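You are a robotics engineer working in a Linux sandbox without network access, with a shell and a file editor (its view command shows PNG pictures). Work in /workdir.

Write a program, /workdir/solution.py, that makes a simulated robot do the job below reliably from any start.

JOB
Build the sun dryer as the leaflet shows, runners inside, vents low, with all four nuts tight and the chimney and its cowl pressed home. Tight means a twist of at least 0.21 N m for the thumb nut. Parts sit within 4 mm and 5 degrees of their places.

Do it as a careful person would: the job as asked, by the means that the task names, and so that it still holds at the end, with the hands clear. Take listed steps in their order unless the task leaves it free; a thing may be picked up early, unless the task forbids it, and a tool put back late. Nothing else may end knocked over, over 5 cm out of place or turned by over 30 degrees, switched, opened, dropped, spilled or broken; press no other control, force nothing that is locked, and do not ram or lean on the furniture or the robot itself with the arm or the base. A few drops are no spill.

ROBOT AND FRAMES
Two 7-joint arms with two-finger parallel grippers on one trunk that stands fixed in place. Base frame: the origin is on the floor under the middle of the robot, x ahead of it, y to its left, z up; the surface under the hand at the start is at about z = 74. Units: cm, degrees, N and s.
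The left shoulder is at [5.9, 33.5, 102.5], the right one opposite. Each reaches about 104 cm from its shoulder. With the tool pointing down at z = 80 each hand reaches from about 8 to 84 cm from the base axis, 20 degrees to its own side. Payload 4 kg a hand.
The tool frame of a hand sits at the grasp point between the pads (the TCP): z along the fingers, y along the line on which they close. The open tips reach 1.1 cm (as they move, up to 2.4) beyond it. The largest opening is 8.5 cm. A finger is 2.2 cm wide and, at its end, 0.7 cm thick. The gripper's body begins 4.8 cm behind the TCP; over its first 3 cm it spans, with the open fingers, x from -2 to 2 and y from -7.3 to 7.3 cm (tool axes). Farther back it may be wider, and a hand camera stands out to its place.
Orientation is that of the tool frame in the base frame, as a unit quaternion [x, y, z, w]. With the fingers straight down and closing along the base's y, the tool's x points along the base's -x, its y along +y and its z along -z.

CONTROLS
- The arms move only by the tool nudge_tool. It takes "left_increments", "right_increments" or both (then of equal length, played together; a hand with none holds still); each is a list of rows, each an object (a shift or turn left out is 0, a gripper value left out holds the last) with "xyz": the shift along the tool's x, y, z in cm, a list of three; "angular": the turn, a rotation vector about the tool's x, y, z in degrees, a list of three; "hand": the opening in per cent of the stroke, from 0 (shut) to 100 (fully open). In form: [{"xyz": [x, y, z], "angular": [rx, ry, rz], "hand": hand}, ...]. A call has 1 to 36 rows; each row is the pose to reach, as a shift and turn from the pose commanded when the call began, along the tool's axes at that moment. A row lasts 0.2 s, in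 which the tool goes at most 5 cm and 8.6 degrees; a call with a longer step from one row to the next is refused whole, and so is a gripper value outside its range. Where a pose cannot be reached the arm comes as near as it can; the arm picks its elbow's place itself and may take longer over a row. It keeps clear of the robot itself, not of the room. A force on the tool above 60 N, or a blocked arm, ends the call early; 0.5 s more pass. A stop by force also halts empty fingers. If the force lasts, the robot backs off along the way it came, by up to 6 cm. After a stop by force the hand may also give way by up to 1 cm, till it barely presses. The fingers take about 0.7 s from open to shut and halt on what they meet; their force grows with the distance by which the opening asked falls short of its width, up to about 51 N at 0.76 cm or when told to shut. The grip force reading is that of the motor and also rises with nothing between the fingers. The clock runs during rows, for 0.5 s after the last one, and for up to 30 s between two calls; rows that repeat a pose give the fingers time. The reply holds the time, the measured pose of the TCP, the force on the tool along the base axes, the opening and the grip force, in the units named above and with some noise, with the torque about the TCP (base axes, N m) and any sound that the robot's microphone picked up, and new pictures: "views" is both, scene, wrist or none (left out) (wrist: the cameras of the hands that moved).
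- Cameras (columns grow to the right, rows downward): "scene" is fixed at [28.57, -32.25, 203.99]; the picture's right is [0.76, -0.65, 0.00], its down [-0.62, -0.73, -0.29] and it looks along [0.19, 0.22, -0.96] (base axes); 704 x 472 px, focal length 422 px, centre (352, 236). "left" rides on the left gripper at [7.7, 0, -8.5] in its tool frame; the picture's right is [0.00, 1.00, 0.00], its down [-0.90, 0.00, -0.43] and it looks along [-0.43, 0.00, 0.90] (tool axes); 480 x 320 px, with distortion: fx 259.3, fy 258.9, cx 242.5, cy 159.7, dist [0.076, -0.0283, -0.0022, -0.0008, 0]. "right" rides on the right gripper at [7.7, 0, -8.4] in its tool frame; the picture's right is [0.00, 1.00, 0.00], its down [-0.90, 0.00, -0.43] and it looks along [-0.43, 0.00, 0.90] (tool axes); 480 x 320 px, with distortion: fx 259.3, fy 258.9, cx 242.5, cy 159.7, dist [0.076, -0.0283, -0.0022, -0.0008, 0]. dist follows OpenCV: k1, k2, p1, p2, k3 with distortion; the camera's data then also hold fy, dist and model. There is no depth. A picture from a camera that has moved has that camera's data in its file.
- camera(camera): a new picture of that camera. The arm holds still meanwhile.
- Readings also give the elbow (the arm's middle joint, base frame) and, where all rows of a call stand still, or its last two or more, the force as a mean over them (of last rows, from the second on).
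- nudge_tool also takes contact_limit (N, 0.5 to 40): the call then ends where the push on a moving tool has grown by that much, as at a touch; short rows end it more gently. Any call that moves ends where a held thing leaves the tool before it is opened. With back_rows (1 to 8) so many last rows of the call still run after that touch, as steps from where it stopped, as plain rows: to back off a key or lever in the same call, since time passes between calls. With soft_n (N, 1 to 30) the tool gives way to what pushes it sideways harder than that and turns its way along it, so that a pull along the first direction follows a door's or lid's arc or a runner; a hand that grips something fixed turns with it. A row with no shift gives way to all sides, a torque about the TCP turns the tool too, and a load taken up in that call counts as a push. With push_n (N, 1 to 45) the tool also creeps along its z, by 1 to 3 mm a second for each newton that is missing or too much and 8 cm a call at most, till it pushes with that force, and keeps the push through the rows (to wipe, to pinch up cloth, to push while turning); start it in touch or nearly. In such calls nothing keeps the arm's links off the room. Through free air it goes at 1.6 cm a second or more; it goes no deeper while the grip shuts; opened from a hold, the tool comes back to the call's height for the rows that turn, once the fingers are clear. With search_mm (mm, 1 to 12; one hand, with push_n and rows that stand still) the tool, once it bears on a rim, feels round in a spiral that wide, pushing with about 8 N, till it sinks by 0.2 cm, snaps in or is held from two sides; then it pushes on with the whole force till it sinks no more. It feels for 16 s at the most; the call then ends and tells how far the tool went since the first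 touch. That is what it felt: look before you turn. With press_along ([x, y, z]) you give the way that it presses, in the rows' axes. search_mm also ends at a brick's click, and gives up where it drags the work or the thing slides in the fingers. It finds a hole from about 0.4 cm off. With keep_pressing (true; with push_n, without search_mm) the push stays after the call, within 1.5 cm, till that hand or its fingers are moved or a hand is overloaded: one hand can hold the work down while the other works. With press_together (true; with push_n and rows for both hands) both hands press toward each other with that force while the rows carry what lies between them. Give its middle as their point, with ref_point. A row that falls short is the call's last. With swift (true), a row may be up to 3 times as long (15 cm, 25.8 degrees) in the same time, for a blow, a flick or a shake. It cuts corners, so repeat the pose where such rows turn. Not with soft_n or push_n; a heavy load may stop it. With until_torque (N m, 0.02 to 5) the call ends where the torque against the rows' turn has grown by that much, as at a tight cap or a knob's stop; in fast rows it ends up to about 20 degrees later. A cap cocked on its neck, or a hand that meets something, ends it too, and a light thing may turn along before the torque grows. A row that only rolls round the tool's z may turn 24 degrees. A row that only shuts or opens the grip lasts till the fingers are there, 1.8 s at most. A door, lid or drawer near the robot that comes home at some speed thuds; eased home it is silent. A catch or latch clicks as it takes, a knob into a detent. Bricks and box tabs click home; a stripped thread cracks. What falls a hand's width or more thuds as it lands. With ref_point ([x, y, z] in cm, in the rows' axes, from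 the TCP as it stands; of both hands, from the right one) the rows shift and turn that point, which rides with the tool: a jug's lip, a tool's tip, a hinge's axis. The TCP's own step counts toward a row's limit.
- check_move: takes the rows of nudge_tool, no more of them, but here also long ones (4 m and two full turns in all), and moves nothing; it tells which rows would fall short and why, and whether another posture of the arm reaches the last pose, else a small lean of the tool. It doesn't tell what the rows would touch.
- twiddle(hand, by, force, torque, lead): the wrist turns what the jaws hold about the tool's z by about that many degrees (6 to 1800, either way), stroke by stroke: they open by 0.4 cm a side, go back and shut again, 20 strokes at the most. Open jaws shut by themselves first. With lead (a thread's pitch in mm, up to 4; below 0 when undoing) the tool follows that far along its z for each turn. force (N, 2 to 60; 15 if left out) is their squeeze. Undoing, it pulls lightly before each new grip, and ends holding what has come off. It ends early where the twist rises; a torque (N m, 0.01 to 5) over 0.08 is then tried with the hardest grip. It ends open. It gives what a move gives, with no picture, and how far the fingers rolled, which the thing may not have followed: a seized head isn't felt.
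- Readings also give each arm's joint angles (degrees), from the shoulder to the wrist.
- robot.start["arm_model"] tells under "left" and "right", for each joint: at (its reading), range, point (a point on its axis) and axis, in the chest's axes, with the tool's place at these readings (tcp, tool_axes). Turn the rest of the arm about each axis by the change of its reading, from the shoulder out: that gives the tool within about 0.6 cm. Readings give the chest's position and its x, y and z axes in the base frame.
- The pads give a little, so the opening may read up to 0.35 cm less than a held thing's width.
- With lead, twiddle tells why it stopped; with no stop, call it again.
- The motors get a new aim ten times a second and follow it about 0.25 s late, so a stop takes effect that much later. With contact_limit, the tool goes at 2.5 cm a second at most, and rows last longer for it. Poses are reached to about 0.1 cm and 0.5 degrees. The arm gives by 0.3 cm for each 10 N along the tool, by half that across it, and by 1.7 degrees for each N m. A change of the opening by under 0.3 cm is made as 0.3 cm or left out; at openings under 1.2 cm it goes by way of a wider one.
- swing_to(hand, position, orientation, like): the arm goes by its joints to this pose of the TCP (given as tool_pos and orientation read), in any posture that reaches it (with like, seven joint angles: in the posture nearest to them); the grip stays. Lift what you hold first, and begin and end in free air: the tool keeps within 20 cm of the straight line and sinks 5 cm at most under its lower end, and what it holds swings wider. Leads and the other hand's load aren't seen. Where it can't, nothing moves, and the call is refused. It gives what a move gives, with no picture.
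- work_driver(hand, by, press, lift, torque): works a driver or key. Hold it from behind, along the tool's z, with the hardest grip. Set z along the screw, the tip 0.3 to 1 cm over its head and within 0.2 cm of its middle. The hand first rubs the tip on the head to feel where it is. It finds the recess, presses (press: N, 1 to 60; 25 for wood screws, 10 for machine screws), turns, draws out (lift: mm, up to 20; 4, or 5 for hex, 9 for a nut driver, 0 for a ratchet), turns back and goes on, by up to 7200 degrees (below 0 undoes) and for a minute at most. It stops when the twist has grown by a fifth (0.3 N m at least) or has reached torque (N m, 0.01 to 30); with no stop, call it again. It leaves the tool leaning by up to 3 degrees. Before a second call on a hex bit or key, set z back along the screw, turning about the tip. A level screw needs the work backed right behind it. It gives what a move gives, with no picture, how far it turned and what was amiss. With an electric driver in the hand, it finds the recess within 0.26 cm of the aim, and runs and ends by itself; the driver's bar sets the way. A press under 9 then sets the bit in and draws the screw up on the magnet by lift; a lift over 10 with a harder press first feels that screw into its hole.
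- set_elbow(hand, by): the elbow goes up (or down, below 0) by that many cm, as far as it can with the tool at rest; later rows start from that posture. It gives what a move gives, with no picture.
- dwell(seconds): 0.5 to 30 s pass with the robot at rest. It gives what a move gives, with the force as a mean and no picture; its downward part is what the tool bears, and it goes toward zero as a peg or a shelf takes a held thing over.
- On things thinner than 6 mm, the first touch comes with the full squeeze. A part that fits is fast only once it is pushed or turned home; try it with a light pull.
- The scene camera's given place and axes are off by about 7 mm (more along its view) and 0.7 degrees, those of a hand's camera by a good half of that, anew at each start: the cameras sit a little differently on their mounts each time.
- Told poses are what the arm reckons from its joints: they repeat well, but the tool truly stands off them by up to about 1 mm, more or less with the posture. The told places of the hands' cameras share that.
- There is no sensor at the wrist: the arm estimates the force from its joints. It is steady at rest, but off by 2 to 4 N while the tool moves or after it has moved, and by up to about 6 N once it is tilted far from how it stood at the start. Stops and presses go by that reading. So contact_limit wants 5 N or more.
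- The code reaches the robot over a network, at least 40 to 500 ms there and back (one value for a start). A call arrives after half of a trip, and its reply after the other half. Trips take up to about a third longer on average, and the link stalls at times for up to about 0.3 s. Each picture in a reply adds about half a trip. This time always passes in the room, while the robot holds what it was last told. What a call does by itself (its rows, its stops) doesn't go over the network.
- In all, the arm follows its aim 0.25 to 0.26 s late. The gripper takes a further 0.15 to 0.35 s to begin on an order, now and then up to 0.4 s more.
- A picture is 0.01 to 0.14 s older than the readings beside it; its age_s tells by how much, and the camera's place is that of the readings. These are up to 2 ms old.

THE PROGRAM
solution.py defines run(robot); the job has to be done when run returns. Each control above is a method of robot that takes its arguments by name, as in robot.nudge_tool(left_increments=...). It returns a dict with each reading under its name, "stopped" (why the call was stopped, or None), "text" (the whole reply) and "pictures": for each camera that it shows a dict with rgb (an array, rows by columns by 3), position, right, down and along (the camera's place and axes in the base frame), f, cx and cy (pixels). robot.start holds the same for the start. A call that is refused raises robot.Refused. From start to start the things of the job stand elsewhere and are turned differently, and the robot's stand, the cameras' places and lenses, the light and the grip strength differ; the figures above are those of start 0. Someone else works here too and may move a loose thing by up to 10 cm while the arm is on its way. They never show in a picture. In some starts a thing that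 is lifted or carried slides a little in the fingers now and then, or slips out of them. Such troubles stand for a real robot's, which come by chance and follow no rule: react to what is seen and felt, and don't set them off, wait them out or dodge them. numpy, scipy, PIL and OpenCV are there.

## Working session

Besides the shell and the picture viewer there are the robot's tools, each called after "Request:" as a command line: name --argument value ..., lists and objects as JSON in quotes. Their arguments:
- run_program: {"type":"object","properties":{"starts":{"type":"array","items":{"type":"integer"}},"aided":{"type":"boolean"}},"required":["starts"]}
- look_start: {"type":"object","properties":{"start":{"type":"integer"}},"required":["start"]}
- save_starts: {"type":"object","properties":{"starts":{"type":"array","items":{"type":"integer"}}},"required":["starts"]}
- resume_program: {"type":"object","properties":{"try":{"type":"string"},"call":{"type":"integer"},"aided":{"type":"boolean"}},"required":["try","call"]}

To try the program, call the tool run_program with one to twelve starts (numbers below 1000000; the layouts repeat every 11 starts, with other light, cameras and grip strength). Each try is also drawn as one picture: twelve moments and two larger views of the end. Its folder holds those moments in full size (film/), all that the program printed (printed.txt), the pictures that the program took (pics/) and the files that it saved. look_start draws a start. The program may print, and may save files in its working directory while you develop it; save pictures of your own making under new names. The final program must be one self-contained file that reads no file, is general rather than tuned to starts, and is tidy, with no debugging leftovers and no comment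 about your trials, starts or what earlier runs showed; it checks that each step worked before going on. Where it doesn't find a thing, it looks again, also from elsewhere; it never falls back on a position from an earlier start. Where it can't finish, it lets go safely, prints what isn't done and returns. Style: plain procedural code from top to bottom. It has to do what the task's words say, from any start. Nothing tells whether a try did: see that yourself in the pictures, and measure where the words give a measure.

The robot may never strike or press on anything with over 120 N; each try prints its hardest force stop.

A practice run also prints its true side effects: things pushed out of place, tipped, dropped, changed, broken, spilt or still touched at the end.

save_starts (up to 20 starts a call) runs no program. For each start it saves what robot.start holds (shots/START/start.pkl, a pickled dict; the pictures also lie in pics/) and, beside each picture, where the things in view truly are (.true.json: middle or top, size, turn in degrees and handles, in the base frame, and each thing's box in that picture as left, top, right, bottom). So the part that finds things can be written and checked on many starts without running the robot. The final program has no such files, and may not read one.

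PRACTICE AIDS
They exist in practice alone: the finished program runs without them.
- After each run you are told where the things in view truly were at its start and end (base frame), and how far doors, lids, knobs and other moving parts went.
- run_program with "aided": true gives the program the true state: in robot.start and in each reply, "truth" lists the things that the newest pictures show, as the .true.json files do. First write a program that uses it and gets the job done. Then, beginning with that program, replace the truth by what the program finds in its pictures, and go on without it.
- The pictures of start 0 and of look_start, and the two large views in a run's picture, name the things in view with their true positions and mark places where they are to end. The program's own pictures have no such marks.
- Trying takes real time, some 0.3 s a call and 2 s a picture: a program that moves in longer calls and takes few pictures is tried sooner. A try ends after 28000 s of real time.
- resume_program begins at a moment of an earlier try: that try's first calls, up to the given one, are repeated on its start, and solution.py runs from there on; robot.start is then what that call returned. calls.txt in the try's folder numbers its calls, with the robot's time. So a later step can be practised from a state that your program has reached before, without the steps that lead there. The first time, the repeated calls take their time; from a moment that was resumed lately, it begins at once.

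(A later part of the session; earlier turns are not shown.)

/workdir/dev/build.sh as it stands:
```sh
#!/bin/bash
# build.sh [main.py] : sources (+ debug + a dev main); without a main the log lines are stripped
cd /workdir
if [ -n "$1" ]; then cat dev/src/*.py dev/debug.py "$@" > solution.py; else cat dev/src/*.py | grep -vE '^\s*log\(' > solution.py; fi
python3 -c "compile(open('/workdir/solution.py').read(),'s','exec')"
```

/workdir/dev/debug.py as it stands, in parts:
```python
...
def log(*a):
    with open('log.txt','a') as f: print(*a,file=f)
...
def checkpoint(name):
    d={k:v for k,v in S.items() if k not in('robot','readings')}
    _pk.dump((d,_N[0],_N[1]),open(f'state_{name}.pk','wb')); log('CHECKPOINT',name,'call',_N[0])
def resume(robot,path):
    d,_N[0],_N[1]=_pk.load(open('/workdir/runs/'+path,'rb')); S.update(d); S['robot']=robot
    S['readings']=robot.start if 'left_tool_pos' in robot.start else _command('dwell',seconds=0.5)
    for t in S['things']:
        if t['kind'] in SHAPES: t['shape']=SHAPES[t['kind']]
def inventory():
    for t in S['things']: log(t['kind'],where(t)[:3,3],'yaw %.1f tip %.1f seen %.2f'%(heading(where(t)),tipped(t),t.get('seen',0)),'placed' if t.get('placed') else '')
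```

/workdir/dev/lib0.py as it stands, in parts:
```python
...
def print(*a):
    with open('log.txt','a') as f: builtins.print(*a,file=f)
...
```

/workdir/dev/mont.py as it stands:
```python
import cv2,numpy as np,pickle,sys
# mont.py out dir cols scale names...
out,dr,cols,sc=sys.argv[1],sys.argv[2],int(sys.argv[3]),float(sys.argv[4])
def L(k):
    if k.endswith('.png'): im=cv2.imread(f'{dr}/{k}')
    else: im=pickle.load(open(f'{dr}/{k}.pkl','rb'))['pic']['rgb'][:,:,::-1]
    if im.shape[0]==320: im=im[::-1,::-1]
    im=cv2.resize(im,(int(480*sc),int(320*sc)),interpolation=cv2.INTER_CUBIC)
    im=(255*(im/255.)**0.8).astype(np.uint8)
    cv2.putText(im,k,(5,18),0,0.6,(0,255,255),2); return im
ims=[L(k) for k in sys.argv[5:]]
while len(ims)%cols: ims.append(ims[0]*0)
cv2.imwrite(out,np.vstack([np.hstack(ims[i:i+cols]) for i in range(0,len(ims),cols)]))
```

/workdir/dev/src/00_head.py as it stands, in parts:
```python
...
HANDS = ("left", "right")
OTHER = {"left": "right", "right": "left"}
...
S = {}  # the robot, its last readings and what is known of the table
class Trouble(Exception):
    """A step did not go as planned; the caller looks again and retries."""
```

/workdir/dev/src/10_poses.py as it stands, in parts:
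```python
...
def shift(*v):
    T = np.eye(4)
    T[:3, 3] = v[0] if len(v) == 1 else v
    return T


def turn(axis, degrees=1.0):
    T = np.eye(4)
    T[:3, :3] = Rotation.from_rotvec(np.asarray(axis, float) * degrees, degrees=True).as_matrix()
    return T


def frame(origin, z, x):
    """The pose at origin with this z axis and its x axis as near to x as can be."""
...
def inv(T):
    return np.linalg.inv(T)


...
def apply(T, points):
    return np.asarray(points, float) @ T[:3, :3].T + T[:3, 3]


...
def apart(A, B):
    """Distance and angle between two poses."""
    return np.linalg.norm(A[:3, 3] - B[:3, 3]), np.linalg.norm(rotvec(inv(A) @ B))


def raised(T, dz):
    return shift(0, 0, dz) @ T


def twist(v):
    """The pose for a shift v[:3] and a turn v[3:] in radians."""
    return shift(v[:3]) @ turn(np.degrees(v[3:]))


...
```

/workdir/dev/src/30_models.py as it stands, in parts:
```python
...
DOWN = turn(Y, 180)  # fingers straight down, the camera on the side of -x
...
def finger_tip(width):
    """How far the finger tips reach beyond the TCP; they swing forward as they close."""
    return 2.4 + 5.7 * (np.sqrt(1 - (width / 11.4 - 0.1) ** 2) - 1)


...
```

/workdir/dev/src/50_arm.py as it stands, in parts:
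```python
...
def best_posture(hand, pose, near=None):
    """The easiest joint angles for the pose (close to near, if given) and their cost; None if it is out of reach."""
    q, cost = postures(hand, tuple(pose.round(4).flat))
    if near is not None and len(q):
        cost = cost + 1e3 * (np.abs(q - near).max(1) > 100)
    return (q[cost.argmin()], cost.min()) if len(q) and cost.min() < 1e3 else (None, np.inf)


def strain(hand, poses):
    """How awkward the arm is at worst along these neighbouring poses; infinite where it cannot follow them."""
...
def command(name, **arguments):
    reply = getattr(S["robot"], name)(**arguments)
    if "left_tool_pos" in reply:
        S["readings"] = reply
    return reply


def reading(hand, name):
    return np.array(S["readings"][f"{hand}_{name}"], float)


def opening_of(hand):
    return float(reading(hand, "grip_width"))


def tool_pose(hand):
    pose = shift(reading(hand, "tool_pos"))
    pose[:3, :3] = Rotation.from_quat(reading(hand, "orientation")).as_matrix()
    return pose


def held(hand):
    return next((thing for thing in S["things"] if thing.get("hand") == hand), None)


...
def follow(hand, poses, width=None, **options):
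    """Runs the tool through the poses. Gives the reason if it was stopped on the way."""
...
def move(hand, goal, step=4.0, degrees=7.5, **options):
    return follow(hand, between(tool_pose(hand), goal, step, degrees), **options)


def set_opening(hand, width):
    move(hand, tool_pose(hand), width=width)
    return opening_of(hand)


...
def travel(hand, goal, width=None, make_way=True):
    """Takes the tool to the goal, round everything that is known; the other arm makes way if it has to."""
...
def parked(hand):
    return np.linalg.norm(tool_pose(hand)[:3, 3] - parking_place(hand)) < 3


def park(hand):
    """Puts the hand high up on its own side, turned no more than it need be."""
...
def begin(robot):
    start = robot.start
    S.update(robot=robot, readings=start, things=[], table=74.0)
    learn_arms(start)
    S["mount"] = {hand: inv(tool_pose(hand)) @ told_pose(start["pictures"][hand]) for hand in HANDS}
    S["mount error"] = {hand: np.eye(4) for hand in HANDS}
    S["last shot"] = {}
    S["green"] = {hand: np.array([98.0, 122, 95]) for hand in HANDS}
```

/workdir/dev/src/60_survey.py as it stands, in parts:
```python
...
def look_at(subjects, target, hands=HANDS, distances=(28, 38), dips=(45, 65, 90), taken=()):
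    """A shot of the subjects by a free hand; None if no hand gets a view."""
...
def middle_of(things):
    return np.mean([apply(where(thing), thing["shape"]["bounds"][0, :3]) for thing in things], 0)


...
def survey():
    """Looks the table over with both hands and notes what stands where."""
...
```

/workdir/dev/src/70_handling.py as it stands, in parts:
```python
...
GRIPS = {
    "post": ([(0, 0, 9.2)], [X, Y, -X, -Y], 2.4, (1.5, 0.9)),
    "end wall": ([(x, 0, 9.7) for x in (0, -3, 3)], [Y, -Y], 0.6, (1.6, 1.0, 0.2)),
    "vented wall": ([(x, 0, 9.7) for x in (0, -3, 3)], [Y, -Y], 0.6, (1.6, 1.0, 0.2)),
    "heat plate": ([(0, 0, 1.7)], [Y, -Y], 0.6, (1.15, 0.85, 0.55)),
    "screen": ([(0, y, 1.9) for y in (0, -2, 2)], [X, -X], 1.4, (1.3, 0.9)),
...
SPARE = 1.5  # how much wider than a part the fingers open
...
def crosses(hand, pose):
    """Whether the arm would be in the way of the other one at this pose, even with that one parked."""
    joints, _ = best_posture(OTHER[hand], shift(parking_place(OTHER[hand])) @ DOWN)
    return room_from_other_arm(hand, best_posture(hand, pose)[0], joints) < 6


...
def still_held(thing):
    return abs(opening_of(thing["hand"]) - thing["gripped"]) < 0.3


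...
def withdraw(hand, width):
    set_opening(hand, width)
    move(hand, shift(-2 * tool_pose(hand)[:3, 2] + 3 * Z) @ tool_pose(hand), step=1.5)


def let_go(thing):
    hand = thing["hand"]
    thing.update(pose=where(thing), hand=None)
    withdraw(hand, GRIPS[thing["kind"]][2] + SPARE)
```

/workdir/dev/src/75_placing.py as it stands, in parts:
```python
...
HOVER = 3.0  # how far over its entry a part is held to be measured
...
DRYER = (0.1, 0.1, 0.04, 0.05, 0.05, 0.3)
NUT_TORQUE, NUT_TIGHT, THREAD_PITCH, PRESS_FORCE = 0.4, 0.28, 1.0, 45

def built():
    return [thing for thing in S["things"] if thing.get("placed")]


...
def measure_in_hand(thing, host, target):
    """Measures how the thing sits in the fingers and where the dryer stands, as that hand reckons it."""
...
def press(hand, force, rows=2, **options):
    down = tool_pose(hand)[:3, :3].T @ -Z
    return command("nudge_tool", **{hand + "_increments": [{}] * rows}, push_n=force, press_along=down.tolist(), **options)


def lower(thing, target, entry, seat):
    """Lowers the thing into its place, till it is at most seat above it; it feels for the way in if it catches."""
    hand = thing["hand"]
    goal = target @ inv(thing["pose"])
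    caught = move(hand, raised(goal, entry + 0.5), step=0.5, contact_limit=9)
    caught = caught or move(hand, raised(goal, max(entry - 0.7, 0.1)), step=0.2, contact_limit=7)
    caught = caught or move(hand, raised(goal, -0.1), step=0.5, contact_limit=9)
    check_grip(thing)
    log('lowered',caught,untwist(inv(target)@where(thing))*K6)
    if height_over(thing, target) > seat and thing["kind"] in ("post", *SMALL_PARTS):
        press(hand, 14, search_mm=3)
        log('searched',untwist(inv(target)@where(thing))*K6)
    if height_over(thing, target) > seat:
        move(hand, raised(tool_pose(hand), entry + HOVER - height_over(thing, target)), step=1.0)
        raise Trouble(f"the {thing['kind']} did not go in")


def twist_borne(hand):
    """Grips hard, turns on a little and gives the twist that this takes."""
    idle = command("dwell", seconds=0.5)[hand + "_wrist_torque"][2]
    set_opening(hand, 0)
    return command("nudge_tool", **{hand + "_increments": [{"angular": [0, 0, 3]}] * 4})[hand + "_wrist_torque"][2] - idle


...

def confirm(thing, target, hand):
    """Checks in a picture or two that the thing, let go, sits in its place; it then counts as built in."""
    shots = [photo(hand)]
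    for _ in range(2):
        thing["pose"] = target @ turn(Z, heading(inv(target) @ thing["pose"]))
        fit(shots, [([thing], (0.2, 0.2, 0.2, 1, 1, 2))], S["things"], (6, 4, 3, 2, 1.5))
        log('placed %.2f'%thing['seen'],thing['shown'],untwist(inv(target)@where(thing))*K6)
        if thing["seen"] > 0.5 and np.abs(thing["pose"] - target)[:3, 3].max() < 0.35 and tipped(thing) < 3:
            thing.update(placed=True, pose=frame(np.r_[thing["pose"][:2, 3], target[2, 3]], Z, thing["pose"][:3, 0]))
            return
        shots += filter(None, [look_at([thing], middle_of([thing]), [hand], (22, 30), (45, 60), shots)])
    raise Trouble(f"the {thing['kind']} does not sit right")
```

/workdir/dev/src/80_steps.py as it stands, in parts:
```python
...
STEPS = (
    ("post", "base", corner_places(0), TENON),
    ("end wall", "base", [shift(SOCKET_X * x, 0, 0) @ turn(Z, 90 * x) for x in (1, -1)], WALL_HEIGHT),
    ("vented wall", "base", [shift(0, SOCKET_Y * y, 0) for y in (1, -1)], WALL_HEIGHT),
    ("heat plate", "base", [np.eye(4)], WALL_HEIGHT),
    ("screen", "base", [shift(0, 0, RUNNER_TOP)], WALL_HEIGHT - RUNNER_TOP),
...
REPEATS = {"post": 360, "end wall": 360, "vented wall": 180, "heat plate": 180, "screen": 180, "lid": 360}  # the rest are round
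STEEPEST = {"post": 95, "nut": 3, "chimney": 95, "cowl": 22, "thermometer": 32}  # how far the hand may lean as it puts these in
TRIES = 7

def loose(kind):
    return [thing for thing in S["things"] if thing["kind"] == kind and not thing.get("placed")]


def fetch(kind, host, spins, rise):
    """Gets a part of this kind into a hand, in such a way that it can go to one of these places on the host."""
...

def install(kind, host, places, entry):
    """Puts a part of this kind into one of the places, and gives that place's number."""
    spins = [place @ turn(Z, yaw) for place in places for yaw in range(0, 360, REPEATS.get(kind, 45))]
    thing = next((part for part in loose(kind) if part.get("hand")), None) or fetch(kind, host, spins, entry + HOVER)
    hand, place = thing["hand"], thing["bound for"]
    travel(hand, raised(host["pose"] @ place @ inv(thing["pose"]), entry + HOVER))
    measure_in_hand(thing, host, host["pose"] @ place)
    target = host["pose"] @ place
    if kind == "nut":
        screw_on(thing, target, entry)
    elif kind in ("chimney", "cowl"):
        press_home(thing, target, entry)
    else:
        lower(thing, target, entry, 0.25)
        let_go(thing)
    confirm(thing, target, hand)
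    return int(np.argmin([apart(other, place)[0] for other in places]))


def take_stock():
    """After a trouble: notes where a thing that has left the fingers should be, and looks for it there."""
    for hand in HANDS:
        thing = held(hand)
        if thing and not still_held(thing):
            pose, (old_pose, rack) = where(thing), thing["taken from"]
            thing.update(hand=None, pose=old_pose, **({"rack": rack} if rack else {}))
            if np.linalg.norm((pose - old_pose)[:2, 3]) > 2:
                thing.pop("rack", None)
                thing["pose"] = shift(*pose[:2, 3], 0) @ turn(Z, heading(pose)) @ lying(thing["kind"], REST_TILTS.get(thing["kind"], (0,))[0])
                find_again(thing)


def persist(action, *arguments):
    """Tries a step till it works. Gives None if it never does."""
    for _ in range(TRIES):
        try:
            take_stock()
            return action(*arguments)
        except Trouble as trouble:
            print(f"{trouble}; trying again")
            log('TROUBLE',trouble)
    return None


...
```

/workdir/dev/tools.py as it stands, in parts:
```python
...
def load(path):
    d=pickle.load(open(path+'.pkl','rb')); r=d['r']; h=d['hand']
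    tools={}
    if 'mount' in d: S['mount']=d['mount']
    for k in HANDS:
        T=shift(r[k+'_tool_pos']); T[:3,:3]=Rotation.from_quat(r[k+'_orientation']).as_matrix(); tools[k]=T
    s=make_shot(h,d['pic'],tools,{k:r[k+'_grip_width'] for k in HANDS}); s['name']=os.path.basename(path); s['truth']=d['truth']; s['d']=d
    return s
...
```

```bash
cd /workdir; cat runs/017_start1/printed.txt | tail -20; sed -n '26,$p' runs/017_start1/log.txt | cut -c1-270
```

```text
the thermometer was not where it had been; trying again
PLAN chimney left 7.5 slant 2 90
#250 t=529.4 rt=4 look_before_grasp/travel/park r nudge n=20  p=[42.09, -42.11, 105.98] e=[0.09, -0.11, -0.02, 0.38, -0.28, -0.39] F=[0.1, 0.2, -1.5] T=[-0.17, -0.09, -0.22] w=8.51 q=[-13, 9, 2, 94, -1, 77, 95] 
#251 t=532.9 rt=6 pick_up/look_before_grasp/travel l nudge n=13  p=[27.64, -26.39, 83.81] e=[-0.01, -0.05, -0.08, 0.02, -0.31, -0.13] F=[1.8, 1.0, 1.5] T=[0.01, 0.26, 0.07] w=8.51 q=[62, 57, -23, 57, 23, 70, 70] 
#252 photo left s067
pre-grasp chimney 0.9051724137931034 112.0 [-0.    0.13  0.03 -0.05  0.02 -0.  ]
#253 t=534.7 rt=8 fetch/pick_up/grip l nudge n=3  p=[27.63, -26.38, 80.25] e=[-0.06, 0.1, -0.04, 0.1, -0.15, -0.18] F=[2.0, 0.7, 1.7] T=[-0.03, 0.31, 0.08] w=4.71 q=[62, 59, -22, 59, 24, 66, 69] 
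#254 t=537.1 rt=9 fetch/pick_up/grip l nudge n=8 {'contact_limit': 9} p=[27.73, -26.51, 76.88] e=[0.04, -0.03, -0.01, -0.02, 0.29, 0.29] F=[-0.8, -1.0, 3.4] T=[0.31, -0.03, 0.19] w=4.71 q=[62, 62, -22, 60, 24, 63, 68] 
#255 t=539.0 rt=11 pick_up/grip/set_opening l nudge n=1  p=[27.72, -26.52, 76.91] e=[-0.01, -0.01, 0.03, 0.0, -0.0, -0.0] F=[-0.8, -1.2, 3.4] T=[0.33, -0.03, 0.17] w=3.19 q=[62, 62, -22, 60, 24, 63, 68] 
#256 t=540.8 rt=12 fetch/pick_up/lift l nudge n=4  p=[27.71, -26.6, 80.56] e=[-0.01, -0.08, 0.05, 0.0, -0.0, -0.0] F=[0.4, 0.5, 0.0] T=[-0.05, -0.01, 0.03] w=3.15 q=[62, 60, -23, 58, 23, 67, 69] 
#257 t=549.1 rt=20 persist/install/travel l nudge n=36  p=[50.31, -16.31, 100.47] e=[0.05, 0.18, -0.08, -0.0, 0.27, -0.21] F=[-0.8, -2.5, 0.9] T=[0.25, 0.42, 0.74] w=3.15 q=[93, 58, 31, 93, 88, 61, -150] 
#258 t=550.1 rt=21 persist/install/travel l nudge n=1  p=[50.27, -16.53, 98.12] e=[0.01, -0.04, 0.02, -0.08, -0.38, 0.35] F=[0.8, -1.7, 2.4] T=[0.14, 0.63, 0.57] w=3.15 q=[93, 62, 30, 92, 87, 62, -152] 
#259 photo left s068
#260 t=555.9 rt=27 measure_in_hand/look_at/travel r nudge n=22  p=[51.14, -39.43, 106.31] e=[0.03, 0.01, 0.02, -0.45, 0.19, 0.12] F=[0.0, 1.3, -2.0] T=[-0.07, -0.05, -0.02] w=8.51 q=[-15, 32, 25, 74, -41, 102, -43] 
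#261 t=556.9 rt=28 measure_in_hand/look_at/travel r nudge n=1  p=[51.45, -39.59, 106.56] e=[-0.05, -0.0, -0.0, 0.34, -0.18, 0.12] F=[-0.5, 1.9, -1.8] T=[-0.13, -0.07, -0.05] w=8.51 q=[-16, 33, 26, 74, -44, 103, -49] 
#262 photo right s069
in hand 2 0.77 127.0 [-0.06 -0.01 -0.06  0.02  1.36 -0.01] host 0.88 all 0.73 [-0.01  0.03  0.02 -0.03  0.07  0.12]
#263 t=559.8 rt=32 install/press_home/lower l nudge n=5 {'contact_limit': 9} p=[50.36, -16.54, 95.65] e=[-0.01, -0.04, -0.03, -0.15, 0.01, 0.25] F=[-0.2, -1.0, 2.1] T=[0.1, 0.56, 0.52] w=3.15 q=[92, 63, 29, 91, 87, 61, -153] 
#264 t=561.8 rt=35 install/press_home/lower l nudge n=6 {'contact_limit': 7} p=[50.37, -16.55, 94.52] e=[-0.0, -0.05, 0.04, 0.09, 0.01, -0.16] F=[0.8, -0.9, 2.4] T=[0.21, 0.62, 0.48] w=3.15 q=[92, 64, 29, 91, 87, 61, -154] 
#265 t=562.8 rt=38 install/press_home/lower l nudge n=1 {'contact_limit': 9} p=[50.34, -16.51, 94.39] e=[-0.03, -0.01, 0.31, -0.07, -0.23, -0.16] F=[0.8, -1.5, 6.8] T=[0.07, 0.57, 0.44] w=3.15 q=[92, 64, 29, 91, 87, 62, -154] 
lowered None [-0.01 -0.02  0.22 -0.07 -0.23 -0.16]
#266 t=565.2 rt=46 install/press_home/press l nudge n=8 {'push_n': 45, 'press_along': [-0.999879147802238, 0.00010986563432921481, 0.015545987257583924]} p=[50.49, -16.58, 93.82] e=[0.15, -0.07, -0.57, -0.4, -0.25, 0.41] F=[-6.5, 2.2, 42.5] T=[0.55, 1.16, 0.2] w=3.15 q=
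pressed [ 0.16 -0.12 -0.35 -0.48 -0.47  0.25]
#267 t=567.0 rt=53 let_go/withdraw/set_opening l nudge n=1  p=[50.53, -16.57, 93.79] e=[0.04, 0.01, -0.03, 0.16, 0.16, 0.16] F=[-0.6, -0.8, 0.7] T=[0.23, 0.33, 0.36] w=4.71 q=[92, 65, 28, 90, 86, 62, -154] 
#268 t=568.4 rt=57 press_home/let_go/withdraw l nudge n=3  p=[48.41, -16.45, 93.96] e=[-0.12, 0.17, -2.86, 0.4, 0.33, -0.57] F=[-0.8, -2.4, 1.8] T=[0.23, 0.51, 0.62] w=4.71 q=[94, 64, 28, 92, 86, 63, -154] 
#269 photo left s070
placed 0.88 98.0 [0.04 0.02 0.15 0.01 0.26 0.25]
STEP DONE chimney
CHECKPOINT 9 call 269
PLAN thermometer left 0.7 slant 1 0
#270 t=576.0 rt=64 pick_up/look_before_grasp/travel l nudge n=26  p=[31.72, -10.54, 85.06] e=[-0.03, -0.08, -0.04, -0.09, -0.01, 0.01] F=[1.4, 0.7, 1.7] T=[0.08, 0.29, 0.21] w=8.51 q=[60, 38, 1, 91, 1, 50, -105] 
#271 photo left s071
pre-grasp thermometer 0.6363636363636364 40.0 [ 0.12 -0.16 -0.   -0.02 -0.   -0.67]
#272 t=584.5 rt=70 pick_up/look_at/travel l nudge n=34  p=[30.48, -12.74, 86.51] e=[-0.04, -0.0, 0.02, -0.15, -0.0, -0.05] F=[-0.2, -0.2, 1.0] T=[0.07, 0.12, 0.03] w=8.51 q=[42, 46, -39, 83, 34, 66, 28] 
#273 t=585.5 rt=70 pick_up/look_at/travel l nudge n=1  p=[30.52, -12.81, 86.51] e=[0.01, -0.01, -0.03, 0.16, 0.33, -0.05] F=[0.6, -1.7, 1.2] T=[0.35, 0.11, 0.07] w=8.51 q=[42, 47, -40, 82, 34, 67, 31] 
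#274 photo left s072
second look 0.5833333333333334 80.0 [ 0.12 -0.19 -0.    0.    0.   -0.05]
#275 t=589.6 rt=73 search_near/look_at/travel l nudge n=13  p=[25.6, -6.91, 88.98] e=[0.0, 0.02, 0.0, 0.18, -0.19, 0.03] F=[0.4, -0.6, 0.8] T=[0.26, 0.03, -0.05] w=8.51 q=[29, 38, -62, 111, 58, 56, 90] 
#276 photo left s073
TROUBLE the thermometer was not where it had been
PLAN thermometer left 0.6 slant 0 0
#277 t=595.4 rt=79 pick_up/look_before_grasp/travel l nudge n=14  p=[31.92, -10.51, 85.46] e=[-0.02, 0.03, 0.04, 0.01, -0.06, 0.0] F=[0.5, 0.0, 2.4] T=[0.14, 0.12, -0.01] w=8.51 q=[33, 47, -45, 89, 37, 60, 46] 
#278 photo left s074
pre-grasp thermometer 0.9090909090909091 40.0 [ 0.06  0.02 -0.   -0.01  0.01  0.03]
#279 t=597.3 rt=80 fetch/pick_up/grip l nudge n=3  p=[31.99, -10.58, 81.84] e=[-0.01, -0.06, 0.02, -0.08, -0.12, -0.03] F=[1.8, 0.0, 2.3] T=[0.04, 0.37, 0.14] w=5.53 q=[34, 50, -43, 91, 39, 56, 45] 
#280 t=599.6 rt=82 fetch/pick_up/grip l nudge n=8 {'contact_limit': 9} p=[31.99, -10.55, 78.42] e=[-0.01, -0.03, 0.0, 0.02, -0.07, 0.07] F=[0.3, 0.1, 2.7] T=[0.02, 0.05, 0.19] w=5.53 q=[36, 52, -41, 92, 41, 52, 43] 
#281 t=601.8 rt=83 pick_up/grip/set_opening l nudge n=1  p=[32.01, -10.55, 78.44] e=[0.02, -0.0, 0.02, -0.11, -0.04, -0.0] F=[0.5, 0.1, 2.7] T=[0.03, 0.06, 0.18] w=3.95 q=[36, 52, -41, 92, 41, 52, 43] 
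#282 t=603.4 rt=85 fetch/pick_up/lift l nudge n=4  p=[32.05, -10.54, 82.08] e=[0.04, 0.01, 0.04, 0.0, 0.0, 0.0] F=[-0.2, 0.9, -1.0] T=[-0.08, 0.01, -0.15] w=3.95 q=[34, 49, -43, 91, 39, 56, 45] 
#283 t=608.4 rt=89 persist/install/travel l nudge n=21  p=[51.3, -0.8, 95.76] e=[0.06, 0.1, -0.22, -0.06, 0.37, 0.15] F=[0.0, 0.4, 1.5] T=[0.09, 0.1, 0.02] w=3.95 q=[19, 44, -37, 66, 25, 78, 36] 
#284 photo left s075
#285 t=610.8 rt=92 measure_in_hand/look_at/travel r nudge n=5  p=[51.23, -23.82, 104.27] e=[-0.05, 0.09, 0.06, 0.23, -0.07, 0.07] F=[1.1, 2.2, -2.5] T=[-0.06, -0.02, -0.01] w=8.51 q=[1, 25, 22, 90, -46, 86, -59] 
#286 photo right s076
in hand 2 0.91 81.0 [ 0.09  0.01  0.14 -0.01 -2.38  0.  ] host 0.88 all 0.85 [ 0.07 -0.04 -0.07  0.04 -0.07  0.07]
#287 t=613.2 rt=95 persist/install/lower l nudge n=5 {'contact_limit': 9} p=[51.18, -0.89, 93.63] e=[-0.01, -0.02, 0.09, 0.21, 0.05, 0.08] F=[-0.5, 0.4, 2.0] T=[0.02, -0.05, 0.12] w=3.95 q=[17, 44, -37, 70, 25, 72, 36] 
#288 t=615.4 rt=100 persist/install/lower l nudge n=7 {'contact_limit': 7} p=[51.2, -0.87, 92.28] e=[0.01, 0.0, -0.06, -0.12, 0.04, -0.08] F=[0.0, 3.0, 2.6] T=[0.04, 0.01, 0.12] w=3.95 q=[17, 44, -37, 72, 25, 70, 35] 
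#289 t=616.8 rt=103 persist/install/lower l nudge n=3 {'contact_limit': 9} p=[51.17, -0.84, 91.09] e=[-0.02, 0.03, 0.15, -0.12, 0.04, -0.08] F=[0.3, 1.3, 4.8] T=[0.24, 0.08, 0.09] w=3.95 q=[17, 45, -37, 73, 25, 68, 35] 
lowered None [-0.    0.03  0.05 -0.05  0.11 -0.08]
#290 t=618.2 rt=106 let_go/withdraw/set_opening l nudge n=1  p=[51.16, -0.88, 90.97] e=[-0.01, -0.04, -0.12, -0.0, 0.0, 0.0] F=[0.4, 0.0, 2.6] T=[0.23, 0.06, 0.01] w=5.53 q=[17, 45, -36, 73, 25, 68, 35] 
#291 t=619.8 rt=107 install/let_go/withdraw l nudge n=4  p=[51.21, -0.78, 95.93] e=[0.05, 0.02, -0.04, -0.08, -0.08, 0.0] F=[0.3, -0.1, -0.2] T=[0.06, 0.05, 0.03] w=5.53 q=[17, 43, -39, 68, 24, 75, 36] 
#292 photo left s077
placed 0.86 40.0 [ 0.03 -0.02  0.05  0.2   0.09 -0.08]
STEP DONE thermometer
CHECKPOINT 10 call 292
PLAN cowl right 0.0 slant 0 0
#293 t=624.6 rt=111 look_before_grasp/travel/park l nudge n=12  p=[41.88, 41.88, 106.12] e=[-0.12, -0.12, 0.12, 0.04, 0.11, 0.27] F=[0.7, -0.2, 1.6] T=[0.09, 0.12, -0.02] w=5.53 q=[-38, 11, -29, 94, 5, 77, 48] 
#294 t=629.2 rt=114 pick_up/look_before_grasp/travel r nudge n=19  p=[34.09, 12.21, 84.68] e=[-0.05, -0.0, -0.15, -0.1, -0.01, 0.13] F=[-0.8, 0.3, -0.6] T=[0.01, -0.21, -0.03] w=8.51 q=[60, 41, 4, 85, -3, 54, -56] 
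#295 photo right s078
pre-grasp cowl 0.9090909090909091 40.0 [ 0.06  0.02 -0.   -0.02 -0.03 -0.74]
#296 t=631.5 rt=116 fetch/pick_up/grip r nudge n=3  p=[34.2, 12.12, 81.27] e=[0.01, -0.11, 0.04, -0.19, 0.14, -0.04] F=[-1.0, 0.8, -1.1] T=[-0.13, -0.16, 0.01] w=6.33 q=[60, 44, 4, 87, -4, 49, -56] 
#297 t=633.9 rt=118 fetch/pick_up/grip r nudge n=8 {'contact_limit': 9} p=[34.2, 12.26, 77.8] e=[0.01, 0.03, -0.03, -0.19, 0.14, -0.04] F=[0.3, -0.5, -0.7] T=[0.24, 0.07, 0.12] w=6.33 q=[60, 47, 3, 88, -4, 45, -56] 
#298 t=636.0 rt=119 pick_up/grip/set_opening r nudge n=1  p=[34.19, 12.24, 77.81] e=[-0.01, -0.02, 0.01, -0.0, -0.0, -0.0] F=[-0.1, -0.5, -1.0] T=[0.24, 0.02, 0.1] w=4.71 q=[60, 47, 3, 88, -4, 45, -56] 
#299 t=637.8 rt=121 fetch/pick_up/lift r nudge n=4  p=[34.24, 12.27, 81.45] e=[0.05, 0.03, 0.04, -0.0, -0.0, -0.0] F=[0.2, -0.4, -1.6] T=[0.02, 0.1, -0.05] w=4.71 q=[60, 44, 4, 86, -4, 50, -56] 
#300 t=642.2 rt=125 persist/install/travel r nudge n=18  p=[51.38, -16.63, 102.74] e=[-0.12, -0.14, -0.13, 0.25, -0.48, -0.02] F=[-2.4, 0.4, -1.4] T=[0.07, -0.43, 0.08] w=4.71 q=[32, 25, 19, 79, -8, 77, -56] 
#301 photo right s079
#302 t=647.9 rt=131 measure_in_hand/look_at/travel l nudge n=22  p=[36.89, -5.41, 117.0] e=[-0.17, -0.02, -0.13, 0.37, -0.28, -0.14] F=[0.7, 0.4, 2.4] T=[0.26, 0.19, -0.09] w=8.51 q=[13, 21, -69, 76, 38, 82, 124] 
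#303 t=649.6 rt=132 measure_in_hand/look_at/travel l nudge n=1  p=[35.38, -7.22, 117.73] e=[0.05, 0.09, -0.01, -0.02, -0.12, 0.03] F=[1.4, -1.4, 1.4] T=[0.4, 0.2, 0.08] w=8.51 q=[15, 21, -71, 75, 39, 82, 128] 
#304 photo left s080
in hand 2 0.88 56.0 [-0.04 -0.01  0.08 -0.01 -0.48  0.  ] host 0.84 all 0.84 [-0.05 -0.09  0.01 -0.02 -0.05 -0.06]
#305 t=652.1 rt=135 install/press_home/lower r nudge n=5 {'contact_limit': 9} p=[51.44, -16.67, 100.42] e=[-0.03, -0.06, -0.04, 0.01, 0.03, 0.15] F=[-0.6, 1.1, -1.3] T=[-0.16, -0.04, 0.0] w=4.71 q=[32, 26, 19, 82, -8, 74, -56] 
#306 t=654.1 rt=138 install/press_home/lower r nudge n=6 {'contact_limit': 7} p=[51.46, -16.57, 99.32] e=[-0.01, 0.04, 0.06, -0.03, -0.07, -0.37] F=[-0.7, 0.8, -0.9] T=[-0.09, -0.14, 0.02] w=4.71 q=[32, 26, 19, 83, -8, 72, -56] 
#307 t=655.3 rt=140 install/press_home/lower r nudge n=2 {'contact_limit': 9} p=[51.51, -16.6, 98.89] e=[0.04, 0.01, 0.23, 0.24, 0.31, 0.15] F=[0.5, -0.1, 3.1] T=[0.28, -0.03, 0.06] w=4.71 q=[32, 27, 19, 83, -9, 71, -56] 
lowered None [-0.    0.03  0.13 -0.04  0.39  0.15]
#308 t=657.7 rt=148 install/press_home/press r nudge n=8 {'push_n': 45, 'press_along': [0.0, 0.0, 1.0]} p=[51.62, -16.63, 97.19] e=[0.11, -0.03, -1.7, 0.25, -0.6, -0.11] F=[-6.6, -3.4, 32.3] T=[0.19, -0.02, 0.14] w=4.67 q=[32, 27, 19, 86, -9, 68, -55]  heard: snap
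pressed [ 0.12  0.13 -1.57  0.56  0.14  0.04]
#309 t=660.0 rt=153 let_go/withdraw/set_opening r nudge n=1  p=[51.64, -16.66, 97.16] e=[0.02, -0.03, -0.03, 0.0, -0.0, -0.0] F=[-1.1, 0.4, -1.4] T=[0.17, -0.21, 0.12] w=6.33 q=[32, 27, 19, 86, -9, 68, -55] 
#310 t=661.5 rt=154 press_home/let_go/withdraw r nudge n=4  p=[51.55, -16.57, 100.25] e=[-0.07, 0.1, -1.91, -0.6, 0.36, -0.0] F=[-2.5, -0.4, -0.3] T=[-0.09, -0.23, 0.12] w=6.33 q=[32, 26, 19, 82, -8, 73, -56] 
#311 photo right s081
placed 0.86 40.0 [ 0.05  0.06  0.08 -0.21  0.26  0.04]
STEP DONE cowl
CHECKPOINT 11 call 311
[]
```

```bash
cd /workdir; grep -E "^#(266|308)" runs/017_start1/log.txt | cut -c200-; python3 dev/mont.py view/a.png runs/017_start1 3 1.2 s068 s069 s070 s079 s080 s081; python3 - <<'EOF'
import pickle,glob
for f in sorted(glob.glob('/workdir/runs/017_start1/s*.pkl')):
    d=pickle.load(open(f,'rb')); print(f[-8:],len(d['truth']),[t for t in d['truth'] if t['name'] in('chimney','cowl')])
EOF
```

```text
7, -0.4, -0.25, 0.41] F=[-6.5, 2.2, 42.5] T=[0.55, 1.16, 0.2] w=3.15 q=[92, 66, 29, 90, 87, 62, -154]  heard: snap
 -0.02, 0.14] w=4.67 q=[32, 27, 19, 86, -9, 68, -55]  heard: snap
s067.pkl 16 [{'name': 'chimney', 'centre': [29.8, -25.3, 75.8], 'size': [3.8, 3.8, 8.5], 'yaw': -153.0, 'tilt': 92, 'foot_top_z': [73.7, 77.9]}]
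s068.pkl 16 [{'name': 'chimney', 'centre': [51.5, -16.5, 95.7], 'size': [3.8, 3.8, 8.5], 'yaw': 177.0, 'tilt': 2, 'foot_top_z': [91.4, 100.0]}]
s069.pkl 16 []
s070.pkl 16 []
s071.pkl 16 []
s072.pkl 16 []
s073.pkl 16 []
s074.pkl 16 []
s075.pkl 16 []
s076.pkl 16 []
s077.pkl 16 []
s078.pkl 16 [{'name': 'chimney', 'centre': [51.5, -16.5, 91.9], 'size': [3.8, 3.8, 8.5], 'yaw': 176.0, 'tilt': 0, 'foot_top_z': [87.6, 96.1]}]
s079.pkl 16 []
s080.pkl 16 []
s081.pkl 16 []
```

View /workdir/view/a.png

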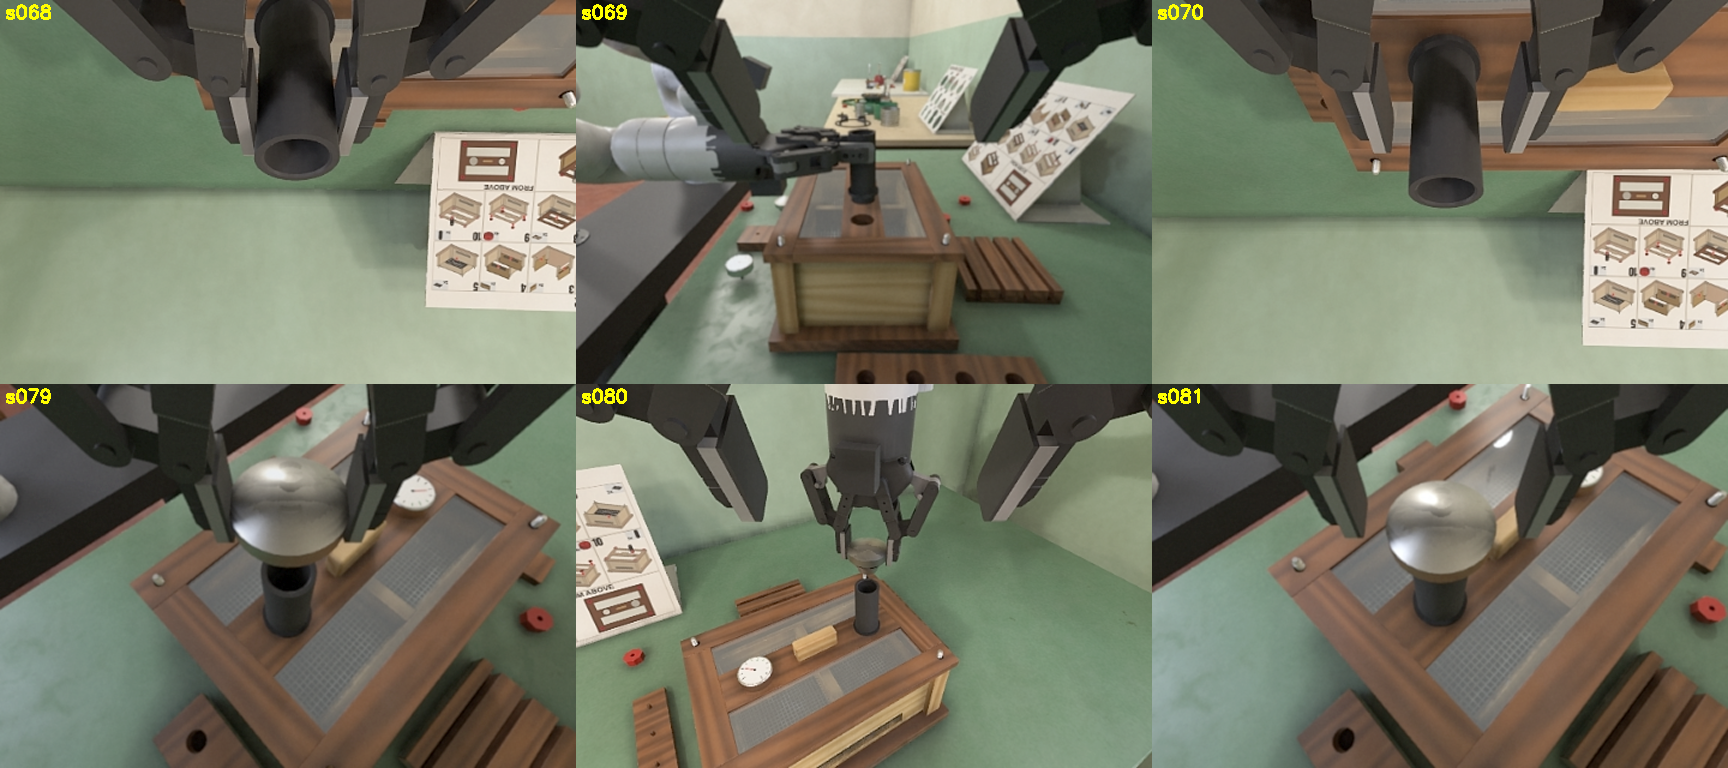

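```bash
cd /workdir
python3 - <<'EOF'
p='dev/src/75_placing.py'; s=open(p).read()
a=s.index('def twist_borne(hand):'); b=s.index('def confirm(')
s=s[:a]+s[b:]
s=s.replace('''NUT_TORQUE, NUT_TIGHT, THREAD_PITCH, PRESS_FORCE = 0.4, 0.28, 1.0, 45''','''SEATED = 0.25  # how far above its place a part may end
PROUD = {"nut": 0.55, "chimney": 0.2, "cowl": 0.15}  # how far above it these rest till they are turned or pressed home
NUT_TORQUE, NUT_TIGHT, THREAD_PITCH, PRESS_FORCE = 0.4, 0.28, 1.0, 45''')
s=s.replace('''def lower(thing, target, entry, seat):
    """Lowers the thing into its place, till it is at most seat above it; it feels for the way in if it catches."""''','''def lower(thing, target, entry):
    """Lowers the thing into its place; a small one feels for the way in if it catches."""''')
s=s.replace('> seat','> SEATED')
s=s.rstrip('\n')+'''


def reach_down(point, width):
    """Brings the better placed hand, fingers down, to where its finger tips are at the point. Gives that hand."""
    options = []
    for hand, yaw in itertools.product(HANDS, range(0, 360, 30)):
        pose = shift(point + finger_tip(width) * Z) @ turn(Z, yaw) @ DOWN
        cost = strain(hand, [pose, raised(pose, -3)])
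        if cost < np.inf and not crosses(hand, pose):
            roll = best_posture(hand, pose)[0][6] - reading(hand, "joint angles")[6]
            options.append((cost + apart(pose, tool_pose(hand))[0] / 20 + abs(roll) / 90, hand, pose))
    if not options:
        raise Trouble("the place is out of reach from above")
    _, hand, pose = min(options, key=lambda option: option[0])
    if not parked(OTHER[hand]):
        park(OTHER[hand])
    travel(hand, pose, width)
    return hand


def twist_borne(hand):
    """Grips hard, turns on a little and gives the twist that this takes."""
    idle = command("dwell", seconds=0.5)[hand + "_wrist_torque"][2]
    set_opening(hand, 0)
    return command("nudge_tool", **{hand + "_increments": [{"angular": [0, 0, 3]}] * 4})[hand + "_wrist_torque"][2] - idle


def tighten(nut):
    """Turns a nut that has been set on its stud, from straight above, till it bears the twist."""
    width = GRIPS["nut"][2]
    point = nut["pose"][:3, 3] + 0.45 * Z
    hand = reach_down(point + 3 * Z, width + SPARE)
    if move(hand, frame(point + finger_tip(width) * Z, -Z, tool_pose(hand)[:3, 0]), step=0.45, contact_limit=9):
        withdraw(hand, width + SPARE)
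        confirm(nut, nut["pose"], hand)
        raise Trouble("the fingers met something on their way to the nut")
    for _ in range(6):
        stopped = command("twiddle", hand=hand, by=1080, torque=NUT_TORQUE, lead=THREAD_PITCH)["stopped"]
        if opening_of(hand) < width - 0.5:
            break
        if stopped and twist_borne(hand) > NUT_TIGHT:
            nut["pose"] = raised(frame(nut["pose"][:3, 3], Z, tool_pose(hand)[:3, 0]), -nut.pop("proud"))
            break
    withdraw(hand, width + SPARE)
    confirm(nut, nut["pose"], hand)
    if "proud" in nut:
        raise Trouble("the nut did not come tight")


def press_home(thing):
    """Presses on a push fit from above, with a finger on either side of its middle, till it is heard to snap in."""
    if not thing.get("snapped"):
        top = apply(thing["pose"], thing["shape"]["points"])[:, 2].max()
        hand = reach_down(np.r_[thing["pose"][:2, 3], top + 2.5], 2.1)
        above = tool_pose(hand)
        move(hand, raised(above, -3.5), step=0.3, contact_limit=6)
        press(hand, PRESS_FORCE, rows=8)
        follow(hand, [raised(above, 0), raised(above, 3)])
    if not thing.get("snapped"):
        raise Trouble(f"the {thing['kind']} did not snap in")
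    thing["pose"] = raised(thing["pose"], -thing.pop("proud"))


'''
s=s.replace('''    if not thing.get("snapped"):
        top''','''    if "snap" not in S["heard"]:
        top''').replace('''    if not thing.get("snapped"):
        raise''','''    if "snap" not in S["heard"]:
        raise''').replace('[raised(above, 0), raised(above, 3)]','[above, raised(above, 3)]')
s=s.replace('''        shots += filter(None, [look_at([thing], middle_of([thing]), [hand], (22, 30), (45, 60), shots)])
    raise Trouble(f"the {thing['kind']} does not sit right")''','''        shots += filter(None, [look_at([thing], middle_of([thing]), [hand], (22, 30), (45, 60), shots)])
    thing["placed"] = False
    raise Trouble(f"the {thing['kind']} does not sit right")''')
open(p,'w').write(s)
p='dev/src/50_arm.py'; s=open(p).read()
s=s.replace('''        S["readings"] = reply
    return reply''','''        S["readings"] = reply
    S["heard"] += reply["text"].partition("heard:")[2].partition("\\n")[0]
    return reply''')
s=s.replace('things=[], table=74.0)','things=[], table=74.0, heard="")')
open(p,'w').write(s)
p='dev/src/80_steps.py'; s=open(p).read()
a=s.index('def install('); b=s.index('def take_stock')
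s=s[:a]+'''def install(kind, host, places, entry):
    """Puts a part of this kind into one of the places."""
    proud = PROUD.get(kind, 0)
    spins = [raised(place, proud) @ turn(Z, yaw) for place in places for yaw in range(0, 360, REPEATS.get(kind, 45))]
    thing = next((part for part in loose(kind) if part.get("hand")), None) or fetch(kind, host, spins, entry + HOVER)
    hand, place = thing["hand"], thing["bound for"]
    travel(hand, raised(host["pose"] @ place @ inv(thing["pose"]), entry - proud + HOVER))
    measure_in_hand(thing, host, host["pose"] @ place)
    S["heard"] = ""
    lower(thing, host["pose"] @ place, entry - proud)
    let_go(thing)
    confirm(thing, host["pose"] @ place, hand)
    if proud:
        thing["proud"] = proud


'''+s[b:]
a=s.index('def persist(')
s=s[:a]+'''def vacant(kind, host, places):
    taken = [thing["pose"] for thing in built() if thing["kind"] == kind and "proud" not in thing]
    return [place for place in places if all(apart(host["pose"] @ place, pose)[0] > 1.5 for pose in taken)]


def advance(kind, host, places, entry):
    """Turns or presses home the part that was put in last, if it needs that; else puts in the next one."""
    take_stock()
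    unfinished = [thing for thing in built() if "proud" in thing]
    if not unfinished:
        install(kind, host, vacant(kind, host, places), entry)
    elif kind == "nut":
        tighten(unfinished[0])
    else:
        press_home(unfinished[0])


def build(steps):
    """Does the steps in their order, as far as it can. Gives the parts that are not built in."""
    for number, (kind, host_kind, places, entry) in enumerate(steps):
        host, failures = next(thing for thing in built() if thing["kind"] == host_kind), 0
        while vacant(kind, host, places):
            try:
                advance(kind, host, places, entry)
            except Trouble as trouble:
                print(trouble)
                log('TROUBLE',trouble)
                failures += 1
                if failures == TRIES + len(places):
                    return [kind] * len(vacant(kind, host, places)) + [later[0] for later in steps[number + 1:] for _ in later[2]]
        log('STEP DONE',kind); checkpoint(str(number+len(STEPS)-len(steps)+1))
    return []


def put_away(hand):
    """Sets down what the hand still holds, where it came from, and takes the hand clear of everything."""
    thing = held(hand)
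    try:
        if thing and still_held(thing):
            goal = thing["taken from"][0] @ inv(thing["pose"])
            travel(hand, raised(goal, 4))
            move(hand, goal, step=0.4, contact_limit=7)
            let_go(thing)
        park(hand)
    except Trouble as trouble:
        print(trouble)


def run(robot):
    begin(robot)
    missing = [step[0] for step in STEPS for _ in step[2]]
    for _ in range(2):
        try:
            survey()
        except Trouble as trouble:
            print(trouble)
        else:
            log('SURVEY DONE'); inventory(); checkpoint('0')
            missing = build(STEPS)
            break
    for hand in HANDS:
        put_away(hand)
    print("Not built in: " + ", ".join(missing) if missing else "The sun dryer is built.")
'''
s=s.replace('"nut": 3,','"nut": 32,').replace('TRIES = 7','TRIES = 6')
open(p,'w').write(s)
p='dev/debug.py'; s=open(p).read()
s=s.replace("S.update(d); S['robot']=robot","S.update(d); S['robot']=robot; S.setdefault('heard','')")
open(p,'w').write(s)
EOF
echo "" > dev/m0.py; dev/build.sh dev/m0.py; head -c 1500 runs/017_start1/printed.txt; python3 - <<'EOF'
import pickle
d=pickle.load(open('/workdir/shots/1/start.pkl','rb')); print(d.keys()); print(d['text'][:300] if 'text' in d else None)
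EOF
```

```text
the thermometer was not where it had been; trying again
dict_keys(['stopped', 'text', 't', 'left_tool_pos', 'left_orientation', 'left_wrist_force', 'left_wrist_torque', 'left_grip_width', 'left_gripper_force', 'left_joint angles', 'left_elbow', 'right_tool_pos', 'right_orientation', 'right_wrist_force', 'right_wrist_torque', 'right_grip_width', 'right_gripper_force', 'right_joint angles', 'right_elbow', 'chest position', 'chest axes', 'pictures', 'arm_model'])
t: 0.0
left_tool_pos: [43.23, 15.57, 108.85]
left_orientation: [0.0, 1.0, 0.0, 0.0]
left_wrist_force: [0.0, 0.0, 0.0]
left_wrist_torque: [0.0, 0.0, 0.0]
left_grip_width: 8.51
left_gripper_force: 0.0
left_joint angles: [-0.3, 16.7, -34.6, 82.1, 9.4, 84.1, 145.8]
left_elbow: [17.7, 33.7, 142.91]
right
```

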